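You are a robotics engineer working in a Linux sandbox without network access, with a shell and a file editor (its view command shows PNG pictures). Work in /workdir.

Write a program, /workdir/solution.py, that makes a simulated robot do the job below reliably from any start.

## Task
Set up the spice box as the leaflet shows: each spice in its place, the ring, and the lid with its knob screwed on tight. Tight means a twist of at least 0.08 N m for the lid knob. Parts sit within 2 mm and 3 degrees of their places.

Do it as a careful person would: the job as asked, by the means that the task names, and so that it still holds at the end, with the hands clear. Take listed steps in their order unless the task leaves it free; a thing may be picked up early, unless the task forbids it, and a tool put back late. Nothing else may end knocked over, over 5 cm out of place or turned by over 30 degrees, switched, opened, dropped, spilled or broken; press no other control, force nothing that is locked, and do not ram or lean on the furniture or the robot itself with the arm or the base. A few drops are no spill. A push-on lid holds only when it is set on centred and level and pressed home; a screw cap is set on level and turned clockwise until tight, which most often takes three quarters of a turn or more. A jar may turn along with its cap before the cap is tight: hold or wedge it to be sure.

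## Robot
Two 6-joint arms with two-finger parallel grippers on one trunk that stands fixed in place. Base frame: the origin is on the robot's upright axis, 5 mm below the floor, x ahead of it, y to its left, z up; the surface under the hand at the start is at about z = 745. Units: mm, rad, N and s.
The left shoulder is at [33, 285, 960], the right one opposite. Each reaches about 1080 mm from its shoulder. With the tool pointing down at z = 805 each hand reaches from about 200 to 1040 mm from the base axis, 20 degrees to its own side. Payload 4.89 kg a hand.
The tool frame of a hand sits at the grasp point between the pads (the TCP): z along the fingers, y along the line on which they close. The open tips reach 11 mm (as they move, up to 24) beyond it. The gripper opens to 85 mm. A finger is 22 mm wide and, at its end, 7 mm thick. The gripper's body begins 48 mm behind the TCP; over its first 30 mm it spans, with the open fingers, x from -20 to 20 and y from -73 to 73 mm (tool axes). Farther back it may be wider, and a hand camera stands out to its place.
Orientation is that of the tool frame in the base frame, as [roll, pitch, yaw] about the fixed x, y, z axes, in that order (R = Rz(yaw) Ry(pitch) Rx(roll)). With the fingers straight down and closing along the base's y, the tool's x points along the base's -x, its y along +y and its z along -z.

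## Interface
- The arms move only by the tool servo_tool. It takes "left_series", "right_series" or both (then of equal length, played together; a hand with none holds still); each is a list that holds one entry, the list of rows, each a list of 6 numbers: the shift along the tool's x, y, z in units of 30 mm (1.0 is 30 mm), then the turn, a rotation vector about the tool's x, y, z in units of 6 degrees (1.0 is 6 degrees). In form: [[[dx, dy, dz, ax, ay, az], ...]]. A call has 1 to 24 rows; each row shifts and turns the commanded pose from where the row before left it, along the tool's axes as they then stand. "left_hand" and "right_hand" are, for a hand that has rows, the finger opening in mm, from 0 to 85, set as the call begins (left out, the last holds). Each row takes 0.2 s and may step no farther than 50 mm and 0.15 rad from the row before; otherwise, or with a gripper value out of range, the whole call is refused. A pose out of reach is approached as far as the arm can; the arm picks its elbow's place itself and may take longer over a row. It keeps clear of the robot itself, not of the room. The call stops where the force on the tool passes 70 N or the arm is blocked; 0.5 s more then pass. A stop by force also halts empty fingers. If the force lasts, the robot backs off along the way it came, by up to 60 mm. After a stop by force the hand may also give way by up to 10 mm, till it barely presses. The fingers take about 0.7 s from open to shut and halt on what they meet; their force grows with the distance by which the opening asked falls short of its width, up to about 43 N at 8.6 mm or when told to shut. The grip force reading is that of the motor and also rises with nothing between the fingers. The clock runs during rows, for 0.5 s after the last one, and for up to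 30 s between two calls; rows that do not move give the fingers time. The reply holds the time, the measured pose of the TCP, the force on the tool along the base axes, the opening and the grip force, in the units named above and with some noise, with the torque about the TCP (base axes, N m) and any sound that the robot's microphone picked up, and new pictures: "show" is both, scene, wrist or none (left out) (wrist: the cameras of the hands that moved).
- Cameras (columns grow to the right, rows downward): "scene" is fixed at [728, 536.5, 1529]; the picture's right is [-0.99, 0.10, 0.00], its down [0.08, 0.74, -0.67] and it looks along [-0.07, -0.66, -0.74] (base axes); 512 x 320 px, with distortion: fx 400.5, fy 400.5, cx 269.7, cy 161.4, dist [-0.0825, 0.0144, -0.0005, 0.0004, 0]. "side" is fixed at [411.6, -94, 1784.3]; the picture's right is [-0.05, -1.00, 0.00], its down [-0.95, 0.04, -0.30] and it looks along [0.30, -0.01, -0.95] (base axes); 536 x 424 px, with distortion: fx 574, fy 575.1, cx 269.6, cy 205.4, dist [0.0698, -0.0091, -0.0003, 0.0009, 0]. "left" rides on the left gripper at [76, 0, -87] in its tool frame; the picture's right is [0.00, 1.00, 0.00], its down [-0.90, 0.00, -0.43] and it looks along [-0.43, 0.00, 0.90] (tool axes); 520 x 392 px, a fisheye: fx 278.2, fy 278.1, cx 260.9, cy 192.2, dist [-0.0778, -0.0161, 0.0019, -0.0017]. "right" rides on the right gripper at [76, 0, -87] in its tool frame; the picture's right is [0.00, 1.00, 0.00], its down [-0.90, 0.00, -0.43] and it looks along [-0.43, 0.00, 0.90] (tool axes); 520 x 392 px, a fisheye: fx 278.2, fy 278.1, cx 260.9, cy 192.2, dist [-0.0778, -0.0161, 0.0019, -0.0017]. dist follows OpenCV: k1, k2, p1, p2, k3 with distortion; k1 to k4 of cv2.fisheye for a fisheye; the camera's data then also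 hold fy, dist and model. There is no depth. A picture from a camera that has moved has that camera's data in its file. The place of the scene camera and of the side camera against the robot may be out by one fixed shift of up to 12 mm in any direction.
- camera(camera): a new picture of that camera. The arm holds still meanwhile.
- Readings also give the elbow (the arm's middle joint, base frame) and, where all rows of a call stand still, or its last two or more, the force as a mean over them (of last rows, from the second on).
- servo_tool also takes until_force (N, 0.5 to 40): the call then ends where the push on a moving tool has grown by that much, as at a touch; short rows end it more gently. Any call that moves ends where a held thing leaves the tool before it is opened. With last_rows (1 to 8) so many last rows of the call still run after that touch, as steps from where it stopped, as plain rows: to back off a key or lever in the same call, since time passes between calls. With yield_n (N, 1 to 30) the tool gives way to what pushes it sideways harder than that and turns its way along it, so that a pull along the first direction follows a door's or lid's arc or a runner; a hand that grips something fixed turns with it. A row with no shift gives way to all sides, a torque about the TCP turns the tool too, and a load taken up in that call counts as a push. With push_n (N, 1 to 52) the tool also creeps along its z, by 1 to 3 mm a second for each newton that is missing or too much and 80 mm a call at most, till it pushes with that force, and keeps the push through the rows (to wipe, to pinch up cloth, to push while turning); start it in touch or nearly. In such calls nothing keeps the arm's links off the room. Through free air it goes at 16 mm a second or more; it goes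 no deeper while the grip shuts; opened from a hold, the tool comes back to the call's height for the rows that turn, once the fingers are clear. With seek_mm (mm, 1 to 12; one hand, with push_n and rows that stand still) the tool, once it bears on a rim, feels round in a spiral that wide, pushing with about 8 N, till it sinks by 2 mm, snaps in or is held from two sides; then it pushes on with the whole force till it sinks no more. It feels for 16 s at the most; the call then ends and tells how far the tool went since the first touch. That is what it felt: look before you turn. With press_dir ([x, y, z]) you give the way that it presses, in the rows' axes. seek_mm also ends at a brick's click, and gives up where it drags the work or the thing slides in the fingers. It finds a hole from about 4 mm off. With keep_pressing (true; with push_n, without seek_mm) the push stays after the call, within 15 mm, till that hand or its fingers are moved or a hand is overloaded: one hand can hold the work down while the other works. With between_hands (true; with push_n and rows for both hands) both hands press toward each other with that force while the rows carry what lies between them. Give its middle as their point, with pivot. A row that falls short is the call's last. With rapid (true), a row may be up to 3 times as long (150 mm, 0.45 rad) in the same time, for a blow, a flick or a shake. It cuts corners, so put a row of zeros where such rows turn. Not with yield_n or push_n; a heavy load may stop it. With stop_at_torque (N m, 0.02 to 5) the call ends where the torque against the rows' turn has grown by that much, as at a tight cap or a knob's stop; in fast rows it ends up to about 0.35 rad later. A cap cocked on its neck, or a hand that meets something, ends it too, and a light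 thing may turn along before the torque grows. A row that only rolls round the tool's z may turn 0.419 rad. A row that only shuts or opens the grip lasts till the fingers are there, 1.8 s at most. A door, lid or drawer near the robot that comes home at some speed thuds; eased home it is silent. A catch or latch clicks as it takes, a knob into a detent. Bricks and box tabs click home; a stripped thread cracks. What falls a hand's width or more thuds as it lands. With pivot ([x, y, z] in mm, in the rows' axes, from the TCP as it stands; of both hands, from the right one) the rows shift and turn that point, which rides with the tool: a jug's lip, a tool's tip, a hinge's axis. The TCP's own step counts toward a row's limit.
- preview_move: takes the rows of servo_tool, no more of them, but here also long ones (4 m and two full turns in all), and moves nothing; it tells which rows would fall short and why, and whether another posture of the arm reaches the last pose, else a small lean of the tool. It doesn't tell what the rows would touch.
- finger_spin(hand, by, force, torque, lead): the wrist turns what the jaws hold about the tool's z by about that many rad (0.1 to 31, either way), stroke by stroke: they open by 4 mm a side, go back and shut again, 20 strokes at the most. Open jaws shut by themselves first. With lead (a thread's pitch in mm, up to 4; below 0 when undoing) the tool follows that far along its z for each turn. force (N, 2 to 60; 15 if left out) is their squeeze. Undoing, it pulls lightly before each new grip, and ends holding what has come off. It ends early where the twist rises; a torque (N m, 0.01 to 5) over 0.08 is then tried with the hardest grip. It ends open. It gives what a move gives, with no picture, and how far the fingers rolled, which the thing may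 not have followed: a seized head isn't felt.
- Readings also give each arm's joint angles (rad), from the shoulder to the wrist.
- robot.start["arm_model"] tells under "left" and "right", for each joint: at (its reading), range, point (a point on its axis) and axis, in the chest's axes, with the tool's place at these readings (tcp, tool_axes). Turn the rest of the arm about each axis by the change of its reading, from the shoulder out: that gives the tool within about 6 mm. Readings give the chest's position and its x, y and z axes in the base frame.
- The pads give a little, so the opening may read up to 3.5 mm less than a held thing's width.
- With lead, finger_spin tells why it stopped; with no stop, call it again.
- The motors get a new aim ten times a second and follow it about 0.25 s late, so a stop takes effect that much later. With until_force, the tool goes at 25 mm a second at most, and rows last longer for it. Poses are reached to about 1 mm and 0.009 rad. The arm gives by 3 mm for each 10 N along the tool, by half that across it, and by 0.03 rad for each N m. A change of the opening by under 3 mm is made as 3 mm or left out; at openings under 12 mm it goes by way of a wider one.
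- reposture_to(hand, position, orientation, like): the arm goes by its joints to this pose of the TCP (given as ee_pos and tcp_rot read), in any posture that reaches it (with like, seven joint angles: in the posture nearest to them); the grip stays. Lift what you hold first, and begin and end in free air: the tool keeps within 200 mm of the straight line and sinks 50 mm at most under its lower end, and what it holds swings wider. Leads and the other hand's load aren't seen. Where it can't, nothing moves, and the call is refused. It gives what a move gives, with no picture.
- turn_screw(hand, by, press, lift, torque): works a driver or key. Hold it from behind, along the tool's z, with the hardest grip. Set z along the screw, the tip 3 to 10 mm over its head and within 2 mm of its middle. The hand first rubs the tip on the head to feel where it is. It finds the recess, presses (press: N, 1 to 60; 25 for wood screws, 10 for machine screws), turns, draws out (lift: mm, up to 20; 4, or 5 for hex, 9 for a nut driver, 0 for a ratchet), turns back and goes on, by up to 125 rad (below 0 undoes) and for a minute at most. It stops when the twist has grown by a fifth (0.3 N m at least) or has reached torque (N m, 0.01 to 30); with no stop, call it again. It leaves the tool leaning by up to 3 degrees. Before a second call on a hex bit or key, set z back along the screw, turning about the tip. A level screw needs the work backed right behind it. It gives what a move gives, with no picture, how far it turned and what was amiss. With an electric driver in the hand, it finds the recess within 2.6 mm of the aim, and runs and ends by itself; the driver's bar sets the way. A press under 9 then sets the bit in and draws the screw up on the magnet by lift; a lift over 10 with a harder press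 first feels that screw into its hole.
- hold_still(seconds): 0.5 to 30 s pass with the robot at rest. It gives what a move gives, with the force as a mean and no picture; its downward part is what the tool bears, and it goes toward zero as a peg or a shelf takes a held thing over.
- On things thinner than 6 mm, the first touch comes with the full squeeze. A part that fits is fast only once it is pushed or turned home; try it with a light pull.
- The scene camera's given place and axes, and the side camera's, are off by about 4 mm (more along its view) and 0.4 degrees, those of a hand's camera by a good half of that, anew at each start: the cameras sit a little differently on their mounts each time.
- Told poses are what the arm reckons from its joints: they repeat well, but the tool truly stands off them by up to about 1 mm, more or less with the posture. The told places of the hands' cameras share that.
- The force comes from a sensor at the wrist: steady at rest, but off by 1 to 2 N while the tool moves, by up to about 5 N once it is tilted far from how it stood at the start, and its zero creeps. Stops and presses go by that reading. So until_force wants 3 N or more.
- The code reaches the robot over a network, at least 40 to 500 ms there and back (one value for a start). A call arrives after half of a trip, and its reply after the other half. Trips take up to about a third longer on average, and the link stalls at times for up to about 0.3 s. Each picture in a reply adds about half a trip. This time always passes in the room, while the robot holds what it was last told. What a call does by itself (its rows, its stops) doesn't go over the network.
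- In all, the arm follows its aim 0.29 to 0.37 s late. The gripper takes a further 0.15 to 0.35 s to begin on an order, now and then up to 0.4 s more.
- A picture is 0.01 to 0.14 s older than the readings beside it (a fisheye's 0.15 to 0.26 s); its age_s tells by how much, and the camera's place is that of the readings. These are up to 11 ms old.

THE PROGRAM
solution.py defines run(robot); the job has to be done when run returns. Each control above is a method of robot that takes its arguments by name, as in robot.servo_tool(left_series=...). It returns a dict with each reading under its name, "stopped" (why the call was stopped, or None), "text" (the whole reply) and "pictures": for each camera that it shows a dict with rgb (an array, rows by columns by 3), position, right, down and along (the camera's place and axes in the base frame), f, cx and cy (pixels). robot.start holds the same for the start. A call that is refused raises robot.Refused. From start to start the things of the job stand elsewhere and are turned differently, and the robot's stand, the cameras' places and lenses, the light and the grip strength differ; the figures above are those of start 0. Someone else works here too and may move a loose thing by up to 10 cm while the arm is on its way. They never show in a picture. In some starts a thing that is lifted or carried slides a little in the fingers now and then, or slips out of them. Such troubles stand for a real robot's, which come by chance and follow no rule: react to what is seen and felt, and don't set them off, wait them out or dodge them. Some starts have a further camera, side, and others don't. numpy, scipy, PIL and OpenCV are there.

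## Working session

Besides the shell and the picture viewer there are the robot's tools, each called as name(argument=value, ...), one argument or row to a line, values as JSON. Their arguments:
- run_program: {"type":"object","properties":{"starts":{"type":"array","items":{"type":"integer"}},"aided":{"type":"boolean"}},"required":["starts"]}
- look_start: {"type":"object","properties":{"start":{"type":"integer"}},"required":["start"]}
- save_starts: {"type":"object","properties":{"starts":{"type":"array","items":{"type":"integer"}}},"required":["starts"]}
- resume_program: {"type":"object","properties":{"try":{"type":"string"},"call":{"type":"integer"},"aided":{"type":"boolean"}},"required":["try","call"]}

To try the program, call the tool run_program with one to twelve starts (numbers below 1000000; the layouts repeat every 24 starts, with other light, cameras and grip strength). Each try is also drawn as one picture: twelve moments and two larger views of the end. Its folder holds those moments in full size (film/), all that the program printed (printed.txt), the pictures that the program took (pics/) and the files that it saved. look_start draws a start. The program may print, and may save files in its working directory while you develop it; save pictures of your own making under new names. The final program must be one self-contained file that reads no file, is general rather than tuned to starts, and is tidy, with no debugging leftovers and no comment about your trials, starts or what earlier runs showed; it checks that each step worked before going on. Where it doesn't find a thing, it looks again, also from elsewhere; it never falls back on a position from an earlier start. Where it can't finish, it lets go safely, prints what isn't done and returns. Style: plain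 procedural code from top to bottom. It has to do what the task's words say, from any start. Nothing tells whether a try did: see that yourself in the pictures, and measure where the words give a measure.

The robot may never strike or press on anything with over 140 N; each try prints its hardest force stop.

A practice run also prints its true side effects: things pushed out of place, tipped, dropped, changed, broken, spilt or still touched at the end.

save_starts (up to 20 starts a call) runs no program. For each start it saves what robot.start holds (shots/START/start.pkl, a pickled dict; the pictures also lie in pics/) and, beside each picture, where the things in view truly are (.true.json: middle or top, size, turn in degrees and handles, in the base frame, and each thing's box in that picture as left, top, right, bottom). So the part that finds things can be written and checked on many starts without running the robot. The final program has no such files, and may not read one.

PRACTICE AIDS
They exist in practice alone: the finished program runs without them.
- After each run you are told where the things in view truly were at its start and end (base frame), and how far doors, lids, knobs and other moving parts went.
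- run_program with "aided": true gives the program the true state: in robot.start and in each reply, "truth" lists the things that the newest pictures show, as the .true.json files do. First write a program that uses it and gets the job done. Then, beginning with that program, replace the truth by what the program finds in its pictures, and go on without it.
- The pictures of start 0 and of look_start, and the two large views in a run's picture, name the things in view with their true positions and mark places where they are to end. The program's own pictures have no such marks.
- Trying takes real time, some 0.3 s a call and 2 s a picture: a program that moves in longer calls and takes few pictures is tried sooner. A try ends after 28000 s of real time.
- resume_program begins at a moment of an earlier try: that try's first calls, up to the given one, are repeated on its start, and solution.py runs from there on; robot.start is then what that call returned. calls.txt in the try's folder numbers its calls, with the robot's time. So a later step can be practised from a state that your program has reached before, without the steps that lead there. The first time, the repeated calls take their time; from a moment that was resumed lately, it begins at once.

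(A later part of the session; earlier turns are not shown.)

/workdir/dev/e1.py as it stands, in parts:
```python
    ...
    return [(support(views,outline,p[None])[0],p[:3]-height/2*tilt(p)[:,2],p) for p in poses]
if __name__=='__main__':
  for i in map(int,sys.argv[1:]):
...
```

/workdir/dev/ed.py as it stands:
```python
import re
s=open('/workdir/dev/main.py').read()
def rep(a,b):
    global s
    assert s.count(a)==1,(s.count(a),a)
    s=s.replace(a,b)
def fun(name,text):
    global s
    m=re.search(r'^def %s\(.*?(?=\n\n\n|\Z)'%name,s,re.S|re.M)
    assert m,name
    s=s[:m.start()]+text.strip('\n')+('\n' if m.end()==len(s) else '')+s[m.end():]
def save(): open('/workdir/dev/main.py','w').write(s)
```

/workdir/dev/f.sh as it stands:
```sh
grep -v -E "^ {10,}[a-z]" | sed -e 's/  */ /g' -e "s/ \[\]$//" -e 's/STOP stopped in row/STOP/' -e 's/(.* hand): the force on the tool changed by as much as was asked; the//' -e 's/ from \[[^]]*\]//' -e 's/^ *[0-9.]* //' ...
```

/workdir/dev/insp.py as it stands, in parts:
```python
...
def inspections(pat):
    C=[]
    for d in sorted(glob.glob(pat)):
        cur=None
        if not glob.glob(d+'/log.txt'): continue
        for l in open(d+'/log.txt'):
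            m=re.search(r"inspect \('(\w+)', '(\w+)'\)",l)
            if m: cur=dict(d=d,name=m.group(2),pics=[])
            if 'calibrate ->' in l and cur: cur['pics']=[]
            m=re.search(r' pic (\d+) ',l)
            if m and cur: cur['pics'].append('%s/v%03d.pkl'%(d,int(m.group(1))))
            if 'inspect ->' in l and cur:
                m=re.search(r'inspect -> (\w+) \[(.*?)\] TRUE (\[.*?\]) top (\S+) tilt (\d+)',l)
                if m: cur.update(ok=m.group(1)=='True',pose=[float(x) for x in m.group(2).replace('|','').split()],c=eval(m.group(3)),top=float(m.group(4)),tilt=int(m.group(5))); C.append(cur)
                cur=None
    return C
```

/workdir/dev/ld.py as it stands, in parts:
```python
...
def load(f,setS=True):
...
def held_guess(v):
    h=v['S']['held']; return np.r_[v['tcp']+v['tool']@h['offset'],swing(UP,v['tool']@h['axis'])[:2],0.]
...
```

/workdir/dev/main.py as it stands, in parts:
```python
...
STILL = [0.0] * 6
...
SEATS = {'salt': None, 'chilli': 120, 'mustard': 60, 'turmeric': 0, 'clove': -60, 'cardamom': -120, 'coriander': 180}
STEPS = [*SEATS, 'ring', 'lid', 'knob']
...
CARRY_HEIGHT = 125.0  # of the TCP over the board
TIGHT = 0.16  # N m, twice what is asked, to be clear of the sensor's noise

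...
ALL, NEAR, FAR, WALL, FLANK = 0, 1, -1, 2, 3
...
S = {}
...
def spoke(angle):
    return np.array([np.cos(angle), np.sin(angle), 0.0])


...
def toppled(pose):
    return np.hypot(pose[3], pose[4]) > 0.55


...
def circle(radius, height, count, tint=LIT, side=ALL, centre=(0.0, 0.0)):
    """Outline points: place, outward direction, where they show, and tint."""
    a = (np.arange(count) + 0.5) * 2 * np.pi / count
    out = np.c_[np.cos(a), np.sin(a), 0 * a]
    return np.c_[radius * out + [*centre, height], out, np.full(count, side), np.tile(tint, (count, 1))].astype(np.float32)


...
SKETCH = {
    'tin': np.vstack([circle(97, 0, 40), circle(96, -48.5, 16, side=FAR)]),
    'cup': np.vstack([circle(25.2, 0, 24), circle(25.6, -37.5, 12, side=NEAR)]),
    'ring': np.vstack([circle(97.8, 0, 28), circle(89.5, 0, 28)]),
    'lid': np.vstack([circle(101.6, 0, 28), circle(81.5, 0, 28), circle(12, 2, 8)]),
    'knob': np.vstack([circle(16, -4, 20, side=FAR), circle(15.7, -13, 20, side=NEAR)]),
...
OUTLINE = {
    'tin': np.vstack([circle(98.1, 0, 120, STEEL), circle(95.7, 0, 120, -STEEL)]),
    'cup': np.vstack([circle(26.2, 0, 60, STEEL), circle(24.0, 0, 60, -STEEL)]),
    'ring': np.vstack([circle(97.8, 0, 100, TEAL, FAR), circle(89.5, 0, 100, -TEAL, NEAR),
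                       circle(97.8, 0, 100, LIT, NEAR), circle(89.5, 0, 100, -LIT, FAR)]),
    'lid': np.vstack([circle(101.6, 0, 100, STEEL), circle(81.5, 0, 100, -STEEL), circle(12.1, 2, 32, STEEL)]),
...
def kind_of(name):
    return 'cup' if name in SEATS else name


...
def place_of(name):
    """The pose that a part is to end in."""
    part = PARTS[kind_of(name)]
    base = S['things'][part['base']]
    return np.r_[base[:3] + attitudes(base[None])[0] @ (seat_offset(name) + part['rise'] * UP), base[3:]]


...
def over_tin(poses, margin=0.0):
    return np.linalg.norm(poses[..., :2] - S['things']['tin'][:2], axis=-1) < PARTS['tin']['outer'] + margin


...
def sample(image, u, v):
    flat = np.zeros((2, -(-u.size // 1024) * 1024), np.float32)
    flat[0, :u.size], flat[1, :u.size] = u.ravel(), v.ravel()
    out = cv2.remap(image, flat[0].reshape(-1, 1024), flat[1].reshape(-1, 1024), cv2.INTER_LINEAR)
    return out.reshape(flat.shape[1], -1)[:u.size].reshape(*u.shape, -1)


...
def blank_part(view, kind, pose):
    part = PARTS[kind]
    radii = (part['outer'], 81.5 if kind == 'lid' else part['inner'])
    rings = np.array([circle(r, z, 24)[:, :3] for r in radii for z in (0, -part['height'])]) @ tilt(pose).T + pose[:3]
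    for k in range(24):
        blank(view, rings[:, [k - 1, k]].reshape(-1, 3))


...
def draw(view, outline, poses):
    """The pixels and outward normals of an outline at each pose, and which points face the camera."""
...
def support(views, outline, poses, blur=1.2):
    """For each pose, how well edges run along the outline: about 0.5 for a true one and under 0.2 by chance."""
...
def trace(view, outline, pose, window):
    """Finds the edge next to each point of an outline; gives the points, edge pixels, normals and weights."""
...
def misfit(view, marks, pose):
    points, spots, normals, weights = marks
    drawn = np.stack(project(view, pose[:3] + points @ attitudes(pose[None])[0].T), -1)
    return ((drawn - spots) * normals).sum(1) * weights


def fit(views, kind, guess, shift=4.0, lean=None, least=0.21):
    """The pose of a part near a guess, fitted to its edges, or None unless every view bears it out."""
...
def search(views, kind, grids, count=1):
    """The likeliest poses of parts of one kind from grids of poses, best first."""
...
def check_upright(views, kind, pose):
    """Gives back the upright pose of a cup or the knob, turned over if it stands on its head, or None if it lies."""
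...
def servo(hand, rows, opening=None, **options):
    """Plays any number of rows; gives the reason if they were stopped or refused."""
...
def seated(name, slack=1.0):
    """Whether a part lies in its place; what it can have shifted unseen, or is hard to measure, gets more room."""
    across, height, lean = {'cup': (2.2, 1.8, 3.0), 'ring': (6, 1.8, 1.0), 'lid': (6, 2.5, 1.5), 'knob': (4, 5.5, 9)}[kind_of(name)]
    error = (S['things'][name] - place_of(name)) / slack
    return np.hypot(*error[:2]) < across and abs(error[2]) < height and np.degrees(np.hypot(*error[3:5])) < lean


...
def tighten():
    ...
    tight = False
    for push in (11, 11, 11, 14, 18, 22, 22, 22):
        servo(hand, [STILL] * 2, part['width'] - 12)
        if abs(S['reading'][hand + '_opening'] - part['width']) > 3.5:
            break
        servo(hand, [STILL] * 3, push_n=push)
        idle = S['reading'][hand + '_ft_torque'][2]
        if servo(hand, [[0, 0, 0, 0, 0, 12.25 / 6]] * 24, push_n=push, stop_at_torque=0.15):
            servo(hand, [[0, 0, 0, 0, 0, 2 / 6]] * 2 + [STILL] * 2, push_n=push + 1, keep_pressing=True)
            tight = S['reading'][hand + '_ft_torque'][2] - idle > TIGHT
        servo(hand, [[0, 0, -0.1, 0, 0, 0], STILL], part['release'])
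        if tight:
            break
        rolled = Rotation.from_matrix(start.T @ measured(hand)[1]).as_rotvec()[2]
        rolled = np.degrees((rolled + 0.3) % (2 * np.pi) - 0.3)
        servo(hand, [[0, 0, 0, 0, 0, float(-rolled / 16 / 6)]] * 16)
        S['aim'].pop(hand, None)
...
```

resume_program(
  try="025_start75",
  call=316,
)

```text
start 75: the program ran to its end; ended at 587 s after 7 calls; force stops 0; side effects: none; picture: runs/026_start75/film.png
truly, at the start (base frame, mm): spice tin middle [660.0, -141.0, 773.0], turned -97.0 degrees; salt cup middle [854.0, 62.0, 766.0], turned 83.0 degrees; turmeric cup middle [833.0, -107.0, 766.0], turned 83.0 degrees; mustard cup middle [801.0, -360.0, 766.0], turned 83.0 degrees; chilli cup middle [925.0, 148.0, 763.0], turned 175.0 degrees; coriander cup middle [791.0, -444.0, 766.0], turned 83.0 degrees; cardamom cup middle [843.0, -22.0, 766.0], turned 83.0 degrees; clove cup middle [788.0, -269.0, 766.0], turned -4.0 degrees; sealing ring middle [662.0, 131.0, 753.0], turned 1.0 degrees; glazed lid middle [630.0, -379.0, 763.0], turned 83.0 degrees; lid knob middle [811.0, -203.0, 760.0], turned -100.0 degrees; napkin middle [818.0, 332.0, 762.0], its own corners [[936.0, 276.0, 737.0], [818.0, 320.0, 737.0], [747.0, 285.0, 737.0], [857.0, 430.0, 739.0]], 20% lying open; spice board middle [712.0, -147.0, 742.0], turned -97.0 degrees; pump cover middle [635.0, 572.0, 750.0], turned 83.0 degrees; bearing ring middle [719.0, 561.0, 742.0], turned 83.0 degrees
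truly, at the end (base frame, mm): spice tin middle [660.0, -141.0, 773.0], turned -97.0 degrees; salt cup middle [661.0, -141.0, 770.0], turned 35.0 degrees; turmeric cup middle [724.0, -148.0, 770.0], turned 82.0 degrees; mustard cup middle [698.0, -90.0, 770.0], turned 143.0 degrees; chilli cup middle [635.0, -82.0, 770.0], turned 27.0 degrees; coriander cup middle [596.0, -133.0, 770.0], turned 83.0 degrees; cardamom cup middle [623.0, -192.0, 770.0], turned 143.0 degrees; clove cup middle [686.0, -200.0, 770.0], turned -84.0 degrees; sealing ring middle [660.0, -141.0, 798.0], turned -6.0 degrees; glazed lid middle [661.0, -141.0, 804.0], turned 77.0 degrees; lid knob middle [661.0, -141.0, 822.0], turned -106.0 degrees; spice board middle [712.0, -147.0, 742.0], turned -97.0 degrees; spice box leaflet middle [971.0, -179.0, 869.0], turned -97.0 degrees; pump impeller middle [551.0, 582.0, 753.0], turned 103.0 degrees; pump cover middle [635.0, 572.0, 750.0], turned 83.0 degrees; bearing ring middle [719.0, 561.0, 742.0], turned 83.0 degrees
1 2.508 [-3.8, -1.1, 15.9] [-0.08, 0.11, 0.16] None []
1 2.492 [-3.2, -0.8, 13.3] [-0.09, 0.11, 0.15] None []
1 2.475 [-3.9, -1.2, 15.4] [-0.06, 0.12, 0.13] None []
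1 2.454 [-3.5, -1.3, 13.7] [-0.01, 0.08, 0.14] None []
2 2.428 [-2.8, 1.4, 15.2] [-0.09, 0.09, 0.39] None []
```

```bash
cd /workdir/dev && python - <<'E'
from ed import *
rep("TIGHT = 0.16  # N m, twice what is asked, to be clear of the sensor's noise","TIGHT = 0.125  # N m, well over what is asked, to be clear of the sensor's noise")
rep("servo(hand, [[0, 0, 0, 0, 0, 2 / 6]] * 2 + [STILL] * 2, push_n=push + 1, keep_pressing=True)","servo(hand, [STILL] * 2 + [[0, 0, 0, 0, 0, 1.75 / 6]] * 2 + [STILL] * 2, push_n=push + 1, keep_pressing=True)")
save()
E
cd ..; for s in 69 72 75 77; do echo == $s; grep -E "inspect ->|grasp ->|feel ->" runs/025_start$s/log.txt | grep -B2 -A1 "grasp -> (False" | bash dev/f.sh | cut -c1-120; done; echo == 74; awk '/put_in_place SALT/,/put_in_place CHILLI/' runs/025_start74/log.txt | bash dev/f.sh | cut -c1-190 | grep -v "fit ->"; echo == 76; grep -B4 -A5 "see_base -> False" runs/025_start76/log.txt | bash dev/f.sh | cut -c1-150
```

```text
== 69
c264 inspect -> True [827.9 -110.8 773.3 | 0.0 0.0 0.0]  
c266 feel -> left -0.2 xy [-0.1 -0.41] 
c269 grasp -> (False, None) 
c287 inspect -> True [787.3 -32.5 772.8 | 0.0 0.0 0.0]  
== 72
c217 inspect -> True [689.6 79.4 766.5 | 0.2 -0.1 0.0]  
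c219 feel -> left 0.1 xy [0.73 0.18] 
c222 grasp -> (False, None) 
c241 inspect -> True [760.3 86.5 766.4 | 0.1 -0.0 0.0]  
== 75
c95 inspect -> True [797.8 37.0 784.0 | 0.2 -0.6 0.0]  
c97 feel -> left 0.1 xy [-0.37 0.25] 
c100 grasp -> (False, None) 
c119 inspect -> True [835.8 108.5 786.1 | 0.1 1.4 0.0]  
== 77
c151 inspect -> True [849.0 -42.1 783.8 | 0.3 -0.3 0.0]  
c153 feel -> left -0.2 xy [-0.04 -0.15] 
c156 grasp -> (False, None) 
c174 inspect -> True [809.0 38.6 783.6 | 0.5 -0.4 0.0]  
== 74
c31 put_in_place SALT 
c31 inspect ('right', 'salt') 
c35 inspect -> True [953.2 -45.6 784.4 | 5.2 17.5 0.0]  
c35 seated -> salt False err [299.9 239.5 -5.3 | 5.2 17.6 13.9] 
c35 grasp salt right cost 67.3 yaw -14 op 72 direct False tcp [946.04 -43.92 788.06] z [ 0.3 -0.06 -0.95] 
c37 servo r {'until_force': 4.5} [946.1 -43.8 787.8] yaw -14 F [-0.3, -0.1, 0.6] T [0.0, -0.04, 0.05] op 72.5 0.0 
c37 feel -> left -0.3 xy [0.06 0.12] 
c38 servo r {'right_hand': 40.0} [946.1 -43.8 788. ] yaw -14 F [-0.2, -0.3, 1.6] T [0.03, -0.08, 0.07] op 51.5 30.7 
c38 grasp -> (True, (array([-5.87, -0. , 5.64]), array([-0.59, 0. , -0.81]))) 
c38 set_aside  
c41 see_held -> [-5.87 -0. 5.64] [-0.59 0. -0.81] op 51.5  
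c43 servo r {'until_force': 4.5} [720.7 -42.4 790.7] yaw 59 F [0.1, -0.6, 0.9] T [0.19, 0.03, 0.07] op 51.5 30.7 STOP 15  
c43 feel -> left 2.4 xy [ 0.51 -0.58] 
c44 servo r {'right_hand': 62.0} [720.7 -42.4 790.8] yaw 59 F [0.1, -0.8, -0.1] T [0.13, 0.02, 0.06] op 62.0 0.1 
c45 set_aside -> True 
c45 inspect ('right', 'salt') 
c49 inspect -> True [724.9 -35.3 787.7 | 0.2 0.1 0.0]  
c49 seated -> salt False err [71.6 249.9 -2.0 | 0.2 0.1 13.9] 
c49 grasp salt right cost 0.2 yaw -14 op 72 direct True tcp [724.9 -35.32 791.45] z [-0. 0. -1.] 
c51 servo r {'until_force': 4.5} [725.3 -34.9 791.5] yaw -14 F [0.2, -0.4, 0.6] T [0.05, -0.01, 0.01] op 72.2 0.1 
c51 feel -> left 0.1 xy [0.4 0.42] 
c52 servo r {'right_hand': 40.0} [725.3 -35. 791.6] yaw -14 F [0.0, -1.3, 0.7] T [0.12, 0.03, 0.02] op 51.9 30.9 
c52 grasp -> (True, (array([ 0.29, -0. , 3.95]), array([ 0., -0., -1.]))) 
c52 set_in  
c55 see_held -> [ 0.46 -0.05 3.73] [-0. -0. -1.] op 51.9  
c55 see_base -> True [652.1 -284.9 801.3 | 0.1 0.1 -13.9]  
c57 servo r {'until_force': 4.5} [ 653. -284.8 836.8] yaw -14 F [0.2, -0.6, 0.5] T [0.08, 0.02, 0.01] op 40.2 0.1 STOP 2 (right hand): the held thing left the tool; the commanded pose is now
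c57 feel -> left 41.8 xy [0.43 0.17] 
c58 servo r {'right_hand': 58.0} [ 653.1 -284.8 836.6] yaw -14 F [0.2, -0.8, 0.4] T [0.12, 0.03, 0.01] op 57.7 0.2 
c59 set_in -> True 
c59 inspect ('right', 'salt') 
c63 inspect -> True [650.4 -285.7 796.6 | 5.3 -11.6 -13.8]  
c63 seated -> salt False err [-1.9 -0.7 5.5 | 5.0 -11.7 0.1] 
c63 grasp salt right cost 2.7 yaw 26 op 72 direct True tcp [ 649.64 -286.04 800.27] z [ 0.2 0.09 -0.98] 
c65 servo r {'until_force': 4.5} [ 649.6 -286.2 799.9] yaw 26 F [-0.5, -0.5, 0.2] T [0.07, -0.09, 0.05] op 72.5 0.1 
c65 feel -> left -0.4 xy [-0.04 -0.16] 
c66 servo r {'right_hand': 40.0} [ 649.5 -286.2 800. ] yaw 26 F [-0.8, 0.1, 0.7] T [0.04, -0.07, 0.04] op 51.5 30.8 
c66 grasp -> (True, (array([-0.25, 0. , 3.58]), array([-0., -0., -1.]))) 
c66 set_in  
c69 see_held -> [-0.13 0.08 3.62] [-0. 0.01 -1. ] op 51.5  
c69 see_base -> True [652.3 -284.9 801.2 | 0.2 0.0 -13.9]  
c71 servo r {'until_force': 4.5} [ 652.6 -285.1 795.9] yaw 26 F [0.5, -0.3, 0.4] T [0.05, 0.07, 0.02] op 51.5 31.4 STOP 11  
c71 feel -> left 1.1 xy [ 0.35 -0.09] 
c72 servo r {'right_hand': 58.0} [ 652.6 -285.1 795.9] yaw 26 F [0.4, -0.5, 0.5] T [0.07, 0.05, 0.02] op 58.1 0.2 
c73 set_in -> True 
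c73 inspect ('right', 'salt') 
c77 inspect -> True [652.8 -285.2 791.4 | 0.3 -0.6 -13.9]  
c77 seated -> salt True err [0.6 -0.3 0.2 | -0.0 -0.7 -0.0] 
c77 put_in_place -> ('salt', True) 
c77 put_in_place CHILLI 
== 76
c157 fit -> cup [655.7 -231.2 878.7 | -0.3 -0.7 0.0] sup [0.3] 
c157 see_held -> [-3.89 0.05 4.08] [-0. -0. -1.] op 52.1  
c157 fit -> tin None sup  
c157 fit -> tin None sup  
c157 see_base -> False None  
c159 fit -> cup [656.7 -230.2 924.1 | 0.1 -0.4 0.0] sup [0.28] pics 52
c159 see_held -> [-3.82 0.09 4.08] [ 0. 0. -1.] op 52.1  
c159 fit -> tin [680.0 -170.6 810.8 | 0.4 -0.1 9.2] sup [0.24] 
c159 see_base -> True [680.0 -170.6 810.8 | 0.4 -0.1 9.2]  
-- 
c177 fit -> cup [615.9 -181.3 878.3 | -0.0 -0.9 0.0] sup [0.3] 
c177 see_held -> [-3.99 0.12 3.68] [ 0.01 -0. -1. ] op 51.7  
c177 fit -> tin None sup  
c177 fit -> tin None sup  
c177 see_base -> False None  
c179 fit -> cup [616.3 -180.7 923.0 | -0.0 -1.2 0.0] sup [0.25] pics 58
c179 see_held -> [-4.06 0.11 3.88] [ 0.01 -0. -1. ] op 51.7  
c179 fit -> tin [680.1 -170.2 810.6 | 0.1 -0.5 9.2] sup [0.27] 
c179 see_base -> True [680.1 -170.2 810.6 | 0.1 -0.5 9.2]  
```

```bash
cd /workdir; cat > dev/sup.py <<'E'
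import sys,re,glob,numpy as np
for d in sys.argv[1:]:
    L=open(d+'/log.txt').read().split('\n'); R={}
    for i,l in enumerate(L):
        m=re.search(r'fit -> (\w+) \[.* sup (\[.*\])',l)
        if m:
            s=eval(m.group(2)); k=m.group(1)+('2' if len(s)==2 else 'H' if 'see_held' in L[i+1] else 'B' if 'see_base' in L[i+1] else 'C')
            R.setdefault(k,[]).append(min(s))
    print(d[5:].replace('_start',' '),' '.join('%s %2d'%(k,100*min(R.get(k,[0]))) for k in ('tinC','cupC','cup2','tinB','tin2','ring2','ringB','lid2','lidB','knob2')))
E
python dev/sup.py runs/012_* runs/015_* runs/025_*; cat dev/v.py | head -20; python dev/v.py a 1.2 2 runs/025_start76/v057.pkl runs/025_start76/v058.pkl runs/025_start76/v059.pkl runs/025_start76/v063.pkl
```

```text
012 48 tinC 43 cupC 38 cup2 30 tinB 23 tin2 31 ring2 41 ringB 31 lid2 52 lidB 48 knob2 50
012 49 tinC 42 cupC 37 cup2 24 tinB 23 tin2 35 ring2 41 ringB 30 lid2 53 lidB 48 knob2 45
012 50 tinC 40 cupC  0 cup2 27 tinB 24 tin2 33 ring2 40 ringB 31 lid2 51 lidB 46 knob2 48
012 51 tinC 42 cupC 37 cup2 28 tinB 25 tin2 33 ring2 40 ringB 28 lid2 49 lidB 47 knob2 43
012 52 tinC 41 cupC 40 cup2 31 tinB 25 tin2 33 ring2 41 ringB 32 lid2 53 lidB 47 knob2 49
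012 53 tinC 39 cupC 36 cup2 28 tinB 24 tin2 31 ring2 40 ringB 32 lid2 53 lidB 47 knob2 49
012 54 tinC 41 cupC 27 cup2 28 tinB 23 tin2 32 ring2 40 ringB 28 lid2 49 lidB 47 knob2 44
012 55 tinC 38 cupC 41 cup2 27 tinB 23 tin2 31 ring2 39 ringB 28 lid2 51 lidB 46 knob2 45
import cv2,numpy as np,sys
# usage: v.py out scale cols files...
out,s,cols=sys.argv[1],float(sys.argv[2]),int(sys.argv[3])
ims=[]
for f in sys.argv[4:]:
    if f.endswith('.pkl'):
        import pickle; d=pickle.load(open(f,'rb')); im=np.asarray(list(d['pictures'].values())[0]['rgb'],np.uint8)[...,::-1]
    else: im=cv2.imread(f)
    if im.shape[:2]==(392,520): im=im[::-1,::-1]
    im=(255*(im/255.)**0.75).astype(np.uint8)
    im=cv2.resize(im,None,fx=s,fy=s,interpolation=cv2.INTER_CUBIC)
    cv2.putText(im,f.split('/')[-1][:-4],(4,16),0,.55,(0,255,255),1)
    ims.append(im)
H=max(i.shape[0] for i in ims);W=max(i.shape[1] for i in ims)
ims=[np.pad(i,((0,H-i.shape[0]),(0,W-i.shape[1]),(0,0))) for i in ims]
while len(ims)%cols: ims.append(ims[0]*0)
cv2.imwrite('/workdir/dev/'+out+'.png',np.vstack([np.hstack(ims[i:i+cols]) for i in range(0,len(ims),cols)]))Traceback (most recent call last):
  File "/workdir/dev/sup.py", line 3, in <module>
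    L=open(d+'/log.txt').read().split('\n'); R={}
      ~~~~^^^^^^^^^^^^^^
FileNotFoundError: [Errno 2] No such file or directory: 'runs/015_start56/log.txt'
```

View /workdir/dev/a.png

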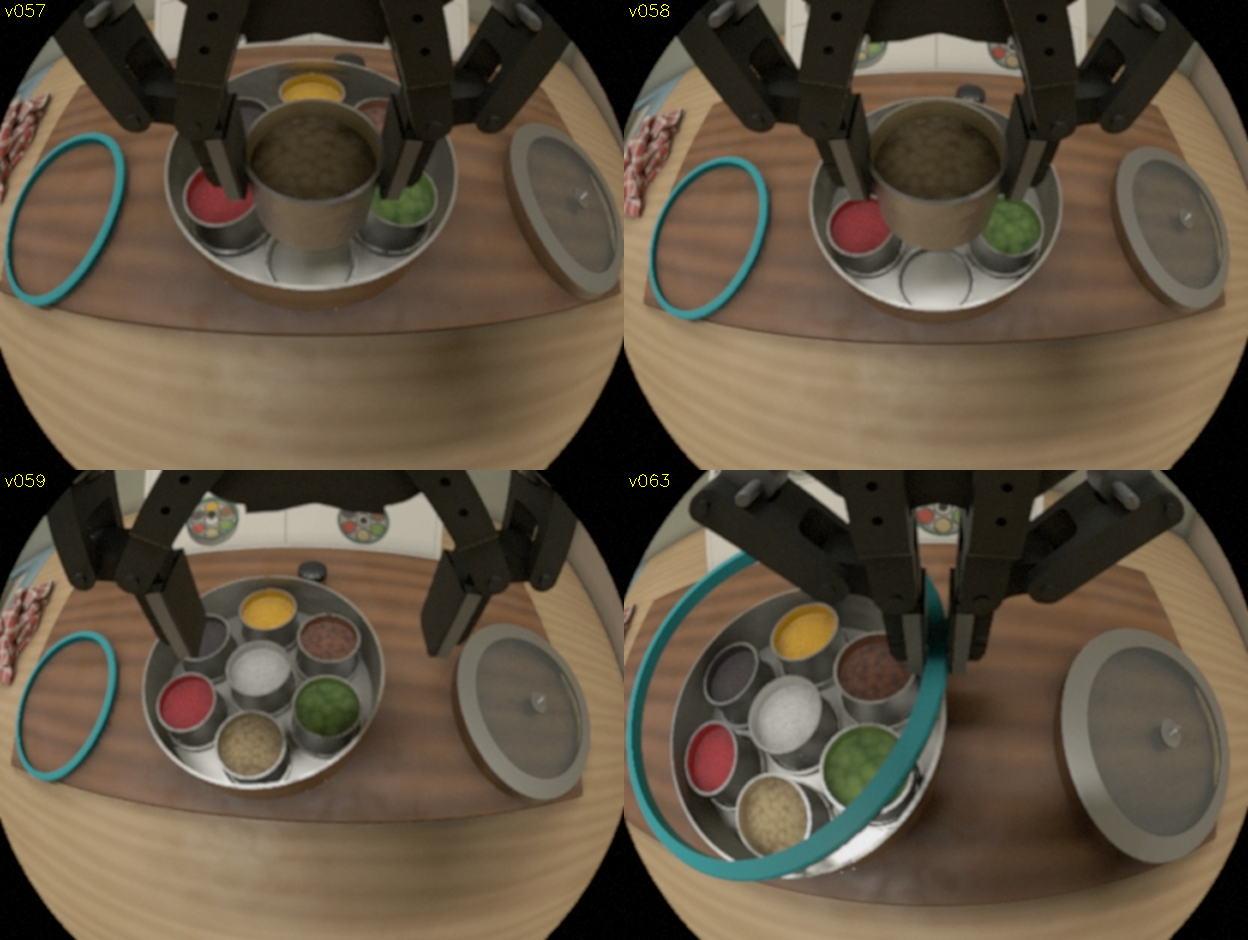

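```bash
cd /workdir; python dev/sup.py runs/025_*; cat > dev/e12.py <<'E'
import re,glob,sys
from ld import *
rng=np.random.default_rng(0)
T=[];F=[]
for d in sorted(glob.glob('/workdir/runs/025_*')):
    n=None
    for l in open(d+'/log.txt'):
        m=re.search(r' pic (\d+) ',l)
        if m: n=int(m.group(1))
        if 'see_base ->' in l:
            v=load('%s/v%03d.pkl'%(d,n)); name=S['held']['name']
            if name not in ('turmeric','clove','cardamom','coriander','ring'): continue
            blank_part(v,kind_of(name),held_guess(v))
            tin=S['things']['tin']
            p=fit([v],'tin',tin,least=-1)
            sc=lambda p:[support([v],o,p[None])[0] for o in (SKETCH['tin'],SKETCH['tin'][:40],OUTLINE['tin'])]
            T.append(sc(p))
            for k in range(3):
                q=fit([v],'tin',tin+np.r_[rng.uniform(15,70)*spoke(rng.uniform(0,7)),0,0,0],least=-1)
                e=np.linalg.norm((q-p)[:3])
                if e>2: F.append(sc(q)+[e])
T=np.array(T);F=np.array(F)
print(len(T),np.percentile(T,[0,5,20,50],axis=0)); print(len(F),np.percentile(F,[50,80,90,95,98,100],axis=0))
print(F[np.argsort(-F[:,2])[:10]])
E
cd dev; time python e12.py
```

```text
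025 66 tinC 41 cupC 39 cup2 32 tinB 25 tin2 31 ring2 40 ringB 30 lid2 53 lidB 49 knob2 48
025 67 tinC 41 cupC 40 cup2 31 tinB 28 tin2 34 ring2 38 ringB 32 lid2 52 lidB 47 knob2 44
025 68 tinC 39 cupC 39 cup2 30 tinB 22 tin2 33 ring2 40 ringB 30 lid2 52 lidB 49 knob2 51
025 69 tinC 42 cupC 39 cup2 28 tinB 25 tin2 33 ring2 40 ringB 30 lid2 51 lidB 48 knob2 47
025 70 tinC 40 cupC 41 cup2 28 tinB 28 tin2 32 ring2 39 ringB 32 lid2 53 lidB 48 knob2 47
025 71 tinC 44 cupC 37 cup2 31 tinB 30 tin2 35 ring2 42 ringB 31 lid2 53 lidB 52 knob2 44
025 72 tinC 40 cupC 39 cup2 30 tinB 23 tin2 30 ring2 41 ringB 28 lid2 53 lidB 47 knob2 46
025 73 tinC 42 cupC 38 cup2 28 tinB 22 tin2 36 ring2 41 ringB 30 lid2 51 lidB 48 knob2 47
025 74 tinC 36 cupC  0 cup2 23 tinB 25 tin2 30 ring2 40 ringB 32 lid2 53 lidB 46 knob2 45
025 75 tinC 39 cupC 30 cup2 27 tinB 22 tin2 28 ring2 39 ringB 32 lid2 52 lidB 47 knob2 48
025 76 tinC 33 cupC 40 cup2 25 tinB 23 tin2 25 ring2 36 ringB 30 lid2 52 lidB 46 knob2 50
025 77 tinC 37 cupC 38 cup2 28 tinB 22 tin2 28 ring2 40 ringB 30 lid2 51 lidB 48 knob2 47
62 [[0.2  0.2  0.24]
 [0.23 0.24 0.26]
 [0.27 0.28 0.28]
 [0.3  0.35 0.33]]
180 [[ 0.07  0.06  0.03 46.66]
 [ 0.09  0.09  0.06 63.08]
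 [ 0.1   0.1   0.07 67.81]
 [ 0.11  0.12  0.08 69.79]
 [ 0.14  0.16  0.15 72.5 ]
 [ 0.23  0.28  0.31 75.11]]
[[ 0.23  0.28  0.31  7.07]
 [ 0.17  0.22  0.23 15.38]
 [ 0.19  0.23  0.19 14.18]
 [ 0.18  0.19  0.17 11.72]
 [ 0.12  0.12  0.13 14.1 ]
 [ 0.11  0.13  0.11 13.72]
 [ 0.12  0.11  0.1  37.19]
 [ 0.11  0.12  0.09 41.99]
 [ 0.07  0.11  0.09 58.55]
 [ 0.06  0.08  0.08 62.29]]
real	0m15.451s
user	0m14.208s
sys	0m0.527s
```

```bash
cd /workdir; cat > dev/e13.py <<'E'
import re,glob,sys
from ld import *
rng=np.random.default_rng(0)
T=[];F=[]
for d in sorted(glob.glob('/workdir/runs/025_*')+glob.glob('/workdir/runs/012_*')):
    n=None; seen=set()
    for l in open(d+'/log.txt'):
        m=re.search(r' pic (\d+) ',l)
        if m: n=int(m.group(1))
        m=re.search(r"inspect \('(\w+)', '(\w+)'\)",l)
        if m: name=m.group(2)
        m=re.search(r'fit -> cup \[(.*?)\].* sup (\[.*,.*\])',l)
        if m:
            s=eval(m.group(2)); vs=[load('%s/v%03d.pkl'%(d,k)) for k in (n-1,n)]
            p=np.array([float(x) for x in m.group(1).replace('|','').split()]); p[3:]=np.radians(p[3:])
            T.append((min(s),s,d[-11:],n,name,bool(over_tin(p))))
            gs=[p+np.r_[rng.uniform(15,90)*spoke(rng.uniform(0,7)),0,0,0]]
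            if over_tin(p) and name!='coriander': gs.append(place_of(STEPS[STEPS.index(name)+1]))
            for k,g in enumerate(gs):
                q=fit(vs,'cup',g,least=-1)
                e=min(np.linalg.norm((q-o)[:3]) for o in [p]+[S['things'][c] for c in SEATS if c in S['things']])
                if e>4: s=[support([v],SKETCH['cup'],q[None])[0] for v in vs]; F.append([min(s),np.mean(s),e,k])
for t in sorted(T)[:12]: print(t)
F=np.array(F); print(len(T),len(F),np.percentile(F,[50,80,90,95,98,100],axis=0)); print(F[np.argsort(-F[:,0])[:10]]); print(F[F[:,3]==1].max(0))
E
cd dev; time python e13.py
```

```text
(0.23, [0.29, 0.23], '025_start74', 26, 'salt', True)
(0.24, [0.29, 0.24], '012_start49', 28, 'salt', True)
(0.25, [0.33, 0.25], '025_start76', 20, 'salt', True)
(0.25, [0.36, 0.25], '025_start74', 23, 'salt', True)
(0.27, [0.27, 0.3], '025_start75', 28, 'salt', True)
(0.27, [0.27, 0.34], '012_start55', 37, 'salt', True)
(0.27, [0.31, 0.27], '012_start50', 23, 'salt', True)
(0.28, [0.3, 0.28], '025_start76', 60, 'coriander', True)
(0.28, [0.37, 0.28], '012_start51', 61, 'coriander', True)
(0.29, [0.29, 0.31], '025_start73', 28, 'salt', True)
(0.29, [0.31, 0.29], '025_start70', 20, 'salt', True)
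(0.29, [0.31, 0.29], '025_start76', 30, 'chilli', False)
340 430 [[ 0.08  0.09 57.57  0.  ]
 [ 0.2   0.23 66.49  1.  ]
 [ 0.24  0.26 77.87  1.  ]
 [ 0.26  0.28 83.86  1.  ]
 [ 0.28  0.31 88.54  1.  ]
 [ 0.31  0.33 96.49  1.  ]]
[[ 0.31  0.32 63.43  0.  ]
 [ 0.31  0.32 63.74  1.  ]
 [ 0.3   0.33 62.35  1.  ]
 [ 0.3   0.31 62.6   1.  ]
 [ 0.29  0.32 77.8   0.  ]
 [ 0.28  0.31 60.02  1.  ]
 [ 0.28  0.31 62.49  1.  ]
 [ 0.28  0.3  60.54  1.  ]
 [ 0.28  0.29 60.83  1.  ]
 [ 0.28  0.29 59.39  1.  ]]
[ 0.31  0.33 68.5   1.  ]
real	1m9.505s
user	1m3.315s
sys	0m2.690s
```

```bash
cd /workdir; cat > dev/e13.py <<'E'
import re,glob,sys
from ld import *
rng=np.random.default_rng(0)
R=[]
for d in sorted(glob.glob('/workdir/runs/025_*')+glob.glob('/workdir/runs/012_*')):
    n=None; seen=set()
    for l in open(d+'/log.txt'):
        m=re.search(r' pic (\d+) ',l)
        if m: n=int(m.group(1))
        m=re.search(r"inspect \('(\w+)', '(\w+)'\)",l)
        if m: name=m.group(2)
        m=re.search(r'fit -> cup \[(.*?)\].* sup (\[.*,.*\])',l)
        if m:
            fs=['%s/v%03d.pkl'%(d,k) for k in (n-1,n)]; vs=[load(f) for f in fs]
            p=np.array([float(x) for x in m.group(1).replace('|','').split()]); p[3:]=np.radians(p[3:])
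            r=dict(fs=fs,name=name,p=p,false=[])
            gs=[(None,p+np.r_[rng.uniform(15,90)*spoke(rng.uniform(0,7)),0,0,0])]
            if over_tin(p): gs+=[(c,place_of(c)) for c in STEPS[STEPS.index(name)+1:7][:2]]
            for c,g in gs:
                q=fit(vs,'cup',g,least=-1)
                e=min(np.linalg.norm((q-o)[:3]) for o in [p]+[S['things'][c] for c in SEATS if c in S['things']])
                if e>4:
                    st=False
                    if c: old=S['things'][c]; S['things'][c]=q; st=seated(c); S['things'][c]=old
                    r['false'].append((c,q,st))
            R.append(r)
pickle.dump(R,open('cups.pk','wb'))
E
cat > dev/e14.py <<'E'
from ld import *
R=pickle.load(open('cups.pk','rb'))
T=[];F=[]
inner=circle(23.8,-5,24,side=FAR)
def sc(vs,p):
    out=[]
    for o in (SKETCH['cup'],SKETCH['cup'][:24],OUTLINE['cup']):
        s=[support([v],o,p[None])[0] for v in vs]; out+=[min(s),np.mean(s)]
    ms=[trace(v,OUTLINE['cup'],p,1.5) for v in vs]
    fr=[(np.abs(misfit(v,m,p)/m[3])<0.8).sum()/120 for v,m in zip(vs,ms)]
    return out+[min(fr),np.mean(fr)]
for r in R:
    vs=[load(f) for f in r['fs']]
    T.append(sc(vs,r['p'])+[STEPS.index(r['name'])])
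    for c,q,st in r['false']: F.append(sc(vs,q)+[c is not None,st,not toppled(check_upright(vs,'cup',q))])
T=np.array(T);F=np.array(F)
print(len(T));print(np.percentile(T,[0,1,5,20,50],axis=0)); print(len(F));print(np.percentile(F,[50,80,90,95,98,99.5,100],axis=0))
print(T[np.argsort(T[:,5])[:8]]); print(T[T[:,8]>0].min(0))
G=F[(F[:,9]==1)]; print('seated phantoms',len(G),'of',F[:,8].sum()); print(G[np.argsort(-G[:,0])[:8]])
E
cd dev; python e13.py; python e14.py
```

```text
340
[[0.24 0.26 0.27 0.31 0.23 0.26 0.54 0.58 0.  ]
 [0.26 0.29 0.3  0.31 0.26 0.28 0.63 0.72 0.  ]
 [0.29 0.31 0.32 0.35 0.29 0.3  0.76 0.82 0.  ]
 [0.33 0.35 0.38 0.39 0.37 0.38 0.91 0.93 1.  ]
 [0.38 0.4  0.42 0.43 0.4  0.41 0.97 0.98 3.  ]]
531
[[0.1  0.13 0.11 0.14 0.1  0.12 0.28 0.32 0.   0.   1.  ]
 [0.22 0.24 0.26 0.29 0.23 0.26 0.37 0.42 1.   0.   1.  ]
 [0.25 0.27 0.29 0.32 0.25 0.27 0.42 0.46 1.   0.   1.  ]
 [0.27 0.3  0.31 0.34 0.27 0.29 0.45 0.49 1.   0.   1.  ]
 [0.28 0.32 0.33 0.36 0.28 0.3  0.48 0.52 1.   0.   1.  ]
 [0.31 0.34 0.35 0.38 0.29 0.32 0.52 0.54 1.   0.   1.  ]
 [0.33 0.34 0.37 0.4  0.31 0.34 0.53 0.56 1.   0.   1.  ]]
[[0.26 0.3  0.29 0.32 0.25 0.26 0.66 0.73 0.  ]
 [0.24 0.27 0.31 0.32 0.23 0.26 0.78 0.8  0.  ]
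 [0.29 0.3  0.31 0.33 0.25 0.27 0.84 0.88 0.  ]
 [0.29 0.3  0.33 0.34 0.27 0.28 0.78 0.87 0.  ]
 [0.32 0.33 0.34 0.35 0.27 0.28 0.85 0.88 0.  ]
 [0.29 0.29 0.31 0.31 0.27 0.28 0.83 0.88 0.  ]
 [0.3  0.32 0.37 0.37 0.28 0.29 0.83 0.85 0.  ]
 [0.26 0.28 0.29 0.33 0.27 0.29 0.79 0.82 0.  ]]
[0.28 0.29 0.3  0.31 0.33 0.34 0.59 0.71 1.  ]
seated phantoms 0 of 222.0
[]
```

```bash
cd /workdir; cat > dev/e15.py <<'E'
import re,glob,sys
from ld import *
from multiprocessing import Pool
def agree(v,kind,p):
    o=OUTLINE[kind]; m=trace(v,o,p,1.5)
    u,w,_,_,f=draw(v,o,p[None]); shown=(f[0]&(sample(v['free'],u,w)[0,:,0]>0)).sum()
    return (np.abs(misfit(v,m,p)/m[3])<0.8).sum(),shown,f.sum()
def sc(vs,kind,p): return [(support([v],SKETCH[kind],p[None])[0],*agree(v,kind,p)) for v in vs]
def one(d):
    rng=np.random.default_rng(0); R=[]
    L=open(d+'/log.txt').read().split('\n')
    for i,l in enumerate(L):
        m=re.search(r' pic (\d+) ',l)
        if m: n=int(m.group(1))
        m=re.search(r'fit -> (\w+) \[(.*?)\].* sup (\[.*\])',l)
        if m:
            kind=m.group(1); s=eval(m.group(3)); t='2' if len(s)==2 else 'H' if 'see_held' in L[i+1] else 'B' if 'see_base' in L[i+1] else 'C'
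            if t=='C': continue
            vs=[load('%s/v%03d.pkl'%(d,k)) for k in range(n-len(s)+1,n+1)]
            if t=='B': blank_part(vs[0],kind_of(S['held']['name']),heldp if heldn==n else held_guess(vs[0]))
            p=np.array([float(x) for x in m.group(2).replace('|','').split()]); p[3:]=np.radians(p[3:])
            if t=='H': heldp,heldn=p,n
            R.append((kind+t,True,0,sc(vs,kind,p),d[-11:],n))
            gs=[p+np.r_[rng.uniform(15,60)*spoke(rng.uniform(0,7)),0,0,0] for _ in range(1 if kind in('cup','tin') else 4)]
            if kind+t=='cup2' and over_tin(p): gs+=[place_of(c) for c in SEATS if c not in S['done']][1:2]
            for g in gs:
                q=fit(vs,kind,g,least=-1)
                e=min(np.linalg.norm((q-o)[:3]) for o in [p]+[S['things'][c] for c in SEATS if c in S['things'] and kind=='cup'])
                if e>3: R.append((kind+t,False,e,sc(vs,kind,q),d[-11:],n))
        heldn=locals().get('heldn',-1)
    return R
if __name__=='__main__':
    R=sum(Pool(2).map(one,sorted(glob.glob('/workdir/runs/025_*')+glob.glob('/workdir/runs/012_*')+glob.glob('/workdir/runs/020_*'))),[])
    pickle.dump(R,open('fits.pk','wb'))
E
cat > dev/e16.py <<'E'
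from ld import *
R=pickle.load(open('fits.pk','rb'))
for k in sorted({r[0] for r in R}):
    print(k,sum(r[0]==k and r[1] for r in R),sum(r[0]==k and not r[1] for r in R))
    for nm,f in (('sup',lambda s:s[0]),('agr',lambda s:s[1]/(0.7*s[2]+0.3*s[3]))):
        T=[min(map(f,r[3])) for r in R if r[0]==k and r[1]];F=[min(map(f,r[3])) for r in R if r[0]==k and not r[1]]
        print('   ',nm,np.percentile(T,[0,2,10,50]),np.percentile(F,[50,90,98,100]))
E
cd dev; time python e15.py; python e16.py
```

```text
cup2 465 584
    sup [0.23 0.27 0.31 0.38] [0.08 0.23 0.28 0.34]
    agr [0.46 0.67 0.81 0.97] [0.28 0.41 0.48 0.53]
cupH 236 224
    sup [0.16 0.19 0.22 0.28] [0.1  0.18 0.22 0.27]
    agr [0.26 0.38 0.52 0.64] [nan nan nan nan]
knob2 79 290
    sup [0.33 0.42 0.45 0.53] [0.09 0.16 0.18 0.22]
    agr [0.4 0.7 0.8 0.9] [0.22 0.37 0.45 0.57]
knobH 28 108
    sup [0.21 0.23 0.26 0.33] [0.14 0.25 0.32 0.38]
    agr [0.16 0.22 0.43 0.54] [0.28 0.5  0.6  0.62]
lid2 123 472
    sup [0.45 0.5  0.51 0.53] [0.04 0.06 0.08 0.1 ]
    agr [0.79 0.81 0.83 0.87] [0.18 0.24 0.28 0.32]
lidB 29 109
    sup [0.46 0.46 0.46 0.47] [0.07 0.12 0.14 0.15]
    agr [0.71 0.71 0.74 0.78] [0.2  0.26 0.29 0.33]
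lidH 25 97
    sup [0.38 0.38 0.39 0.42] [0.07 0.11 0.12 0.13]
    agr [0.61 0.61 0.62 0.64] [0.18 0.22 0.25 0.28]
ring2 57 213
    sup [0.36 0.37 0.38 0.4 ] [0.04 0.13 0.2  0.21]
    agr [0.8  0.82 0.88 0.91] [0.18 0.35 0.48 0.57]
ringB 25 96
    sup [0.27 0.27 0.28 0.3 ] [0.06 0.08 0.11 0.13]
    agr [0.71 0.72 0.74 0.76] [0.15 0.19 0.23 0.25]
ringH 34 135
    sup [0.23 0.25 0.28 0.32] [0.11 0.19 0.22 0.24]
    agr [0.32 0.33 0.4  0.7 ] [0.21 0.43 0.46 0.48]
tin2 192 176
    sup [0.24 0.28 0.3  0.36] [0.04 0.07 0.09 0.1 ]
    agr [0.37 0.69 0.76 0.87] [0.19 0.24 0.26 0.28]
tinB 214 198
    sup [0.21 0.22 0.24 0.31] [0.07 0.1  0.11 0.21]
    agr [0.5  0.6  0.64 0.73] [0.18 0.25 0.27 0.6 ]
real	2m52.009s
user	5m10.725s
sys	0m3.546s
/workdir/dev/e16.py:5: RuntimeWarning: invalid value encountered in scalar divide
  for nm,f in (('sup',lambda s:s[0]),('agr',lambda s:s[1]/(0.7*s[2]+0.3*s[3]))):
```

```bash
cd /workdir/dev; cat > e16.py <<'E'
from ld import *
R=pickle.load(open('fits.pk','rb'))
ag=lambda s:s[1]/(0.7*s[2]+0.3*s[3]+1e-9)
for k in sorted({r[0] for r in R}):
    for nm,f,g in (('comb min',lambda s:s[0]+ag(s),min),('comb mean',lambda s:s[0]+ag(s),np.mean)):
        if g is not min and k[-1]!='2': continue
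        T=[g(list(map(f,r[3]))) for r in R if r[0]==k and r[1]];F=[g(list(map(f,r[3]))) for r in R if r[0]==k and not r[1]]
        print(k,nm,np.percentile(T,[0,2,10,50]),np.percentile(F,[50,90,98,100]))
for r in R:
    if r[1] and r[0][-1]=='2' and min(s[0]+ag(s) for s in r[3])<0.9: print(r[0],r[4:],[(round(s[0],2),round(ag(s),2)) for s in np.array(r[3]).tolist()])
E
python e16.py
```

```text
cup2 comb min [0.95 1.04 1.16 1.35] [0.36 0.66 0.73 0.79]
cup2 comb mean [1.   1.11 1.2  1.36] [0.39 0.7  0.77 0.81]
cupH comb min [0.46 0.63 0.76 0.93] [0.36 0.5  0.64 0.75]
knob2 comb min [0.73 1.24 1.34 1.41] [0.31 0.52 0.62 0.74]
knob2 comb mean [0.85 1.29 1.37 1.45] [0.38 0.59 0.69 0.76]
knobH comb min [0.42 0.47 0.69 0.87] [0.43 0.73 0.9  0.99]
lid2 comb min [1.26 1.31 1.35 1.4 ] [0.23 0.28 0.32 0.35]
lid2 comb mean [1.26 1.34 1.37 1.43] [0.25 0.3  0.33 0.36]
lidB comb min [1.18 1.18 1.21 1.25] [0.28 0.35 0.39 0.39]
lidH comb min [1.01 1.01 1.03 1.07] [0.25 0.3  0.34 0.37]
ring2 comb min [1.2  1.24 1.28 1.31] [0.22 0.49 0.69 0.78]
ring2 comb mean [1.2  1.26 1.3  1.34] [0.25 0.51 0.73 0.82]
ringB comb min [0.98 0.99 1.04 1.07] [0.21 0.27 0.31 0.36]
ringH comb min [0.55 0.58 0.69 1.01] [0.31 0.63 0.68 0.72]
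tin2 comb min [0.7  0.98 1.1  1.24] [0.24 0.3  0.34 0.36]
tin2 comb mean [0.81 1.   1.15 1.26] [0.26 0.32 0.35 0.53]
tinB comb min [0.77 0.84 0.89 1.03] [0.25 0.32 0.35 0.82]
knob2 ('020_start63', 166) [(0.48, 0.5), (0.33, 0.4)]
tin2 ('020_start64', 78) [(0.33, 0.37), (0.35, 0.56)]
```

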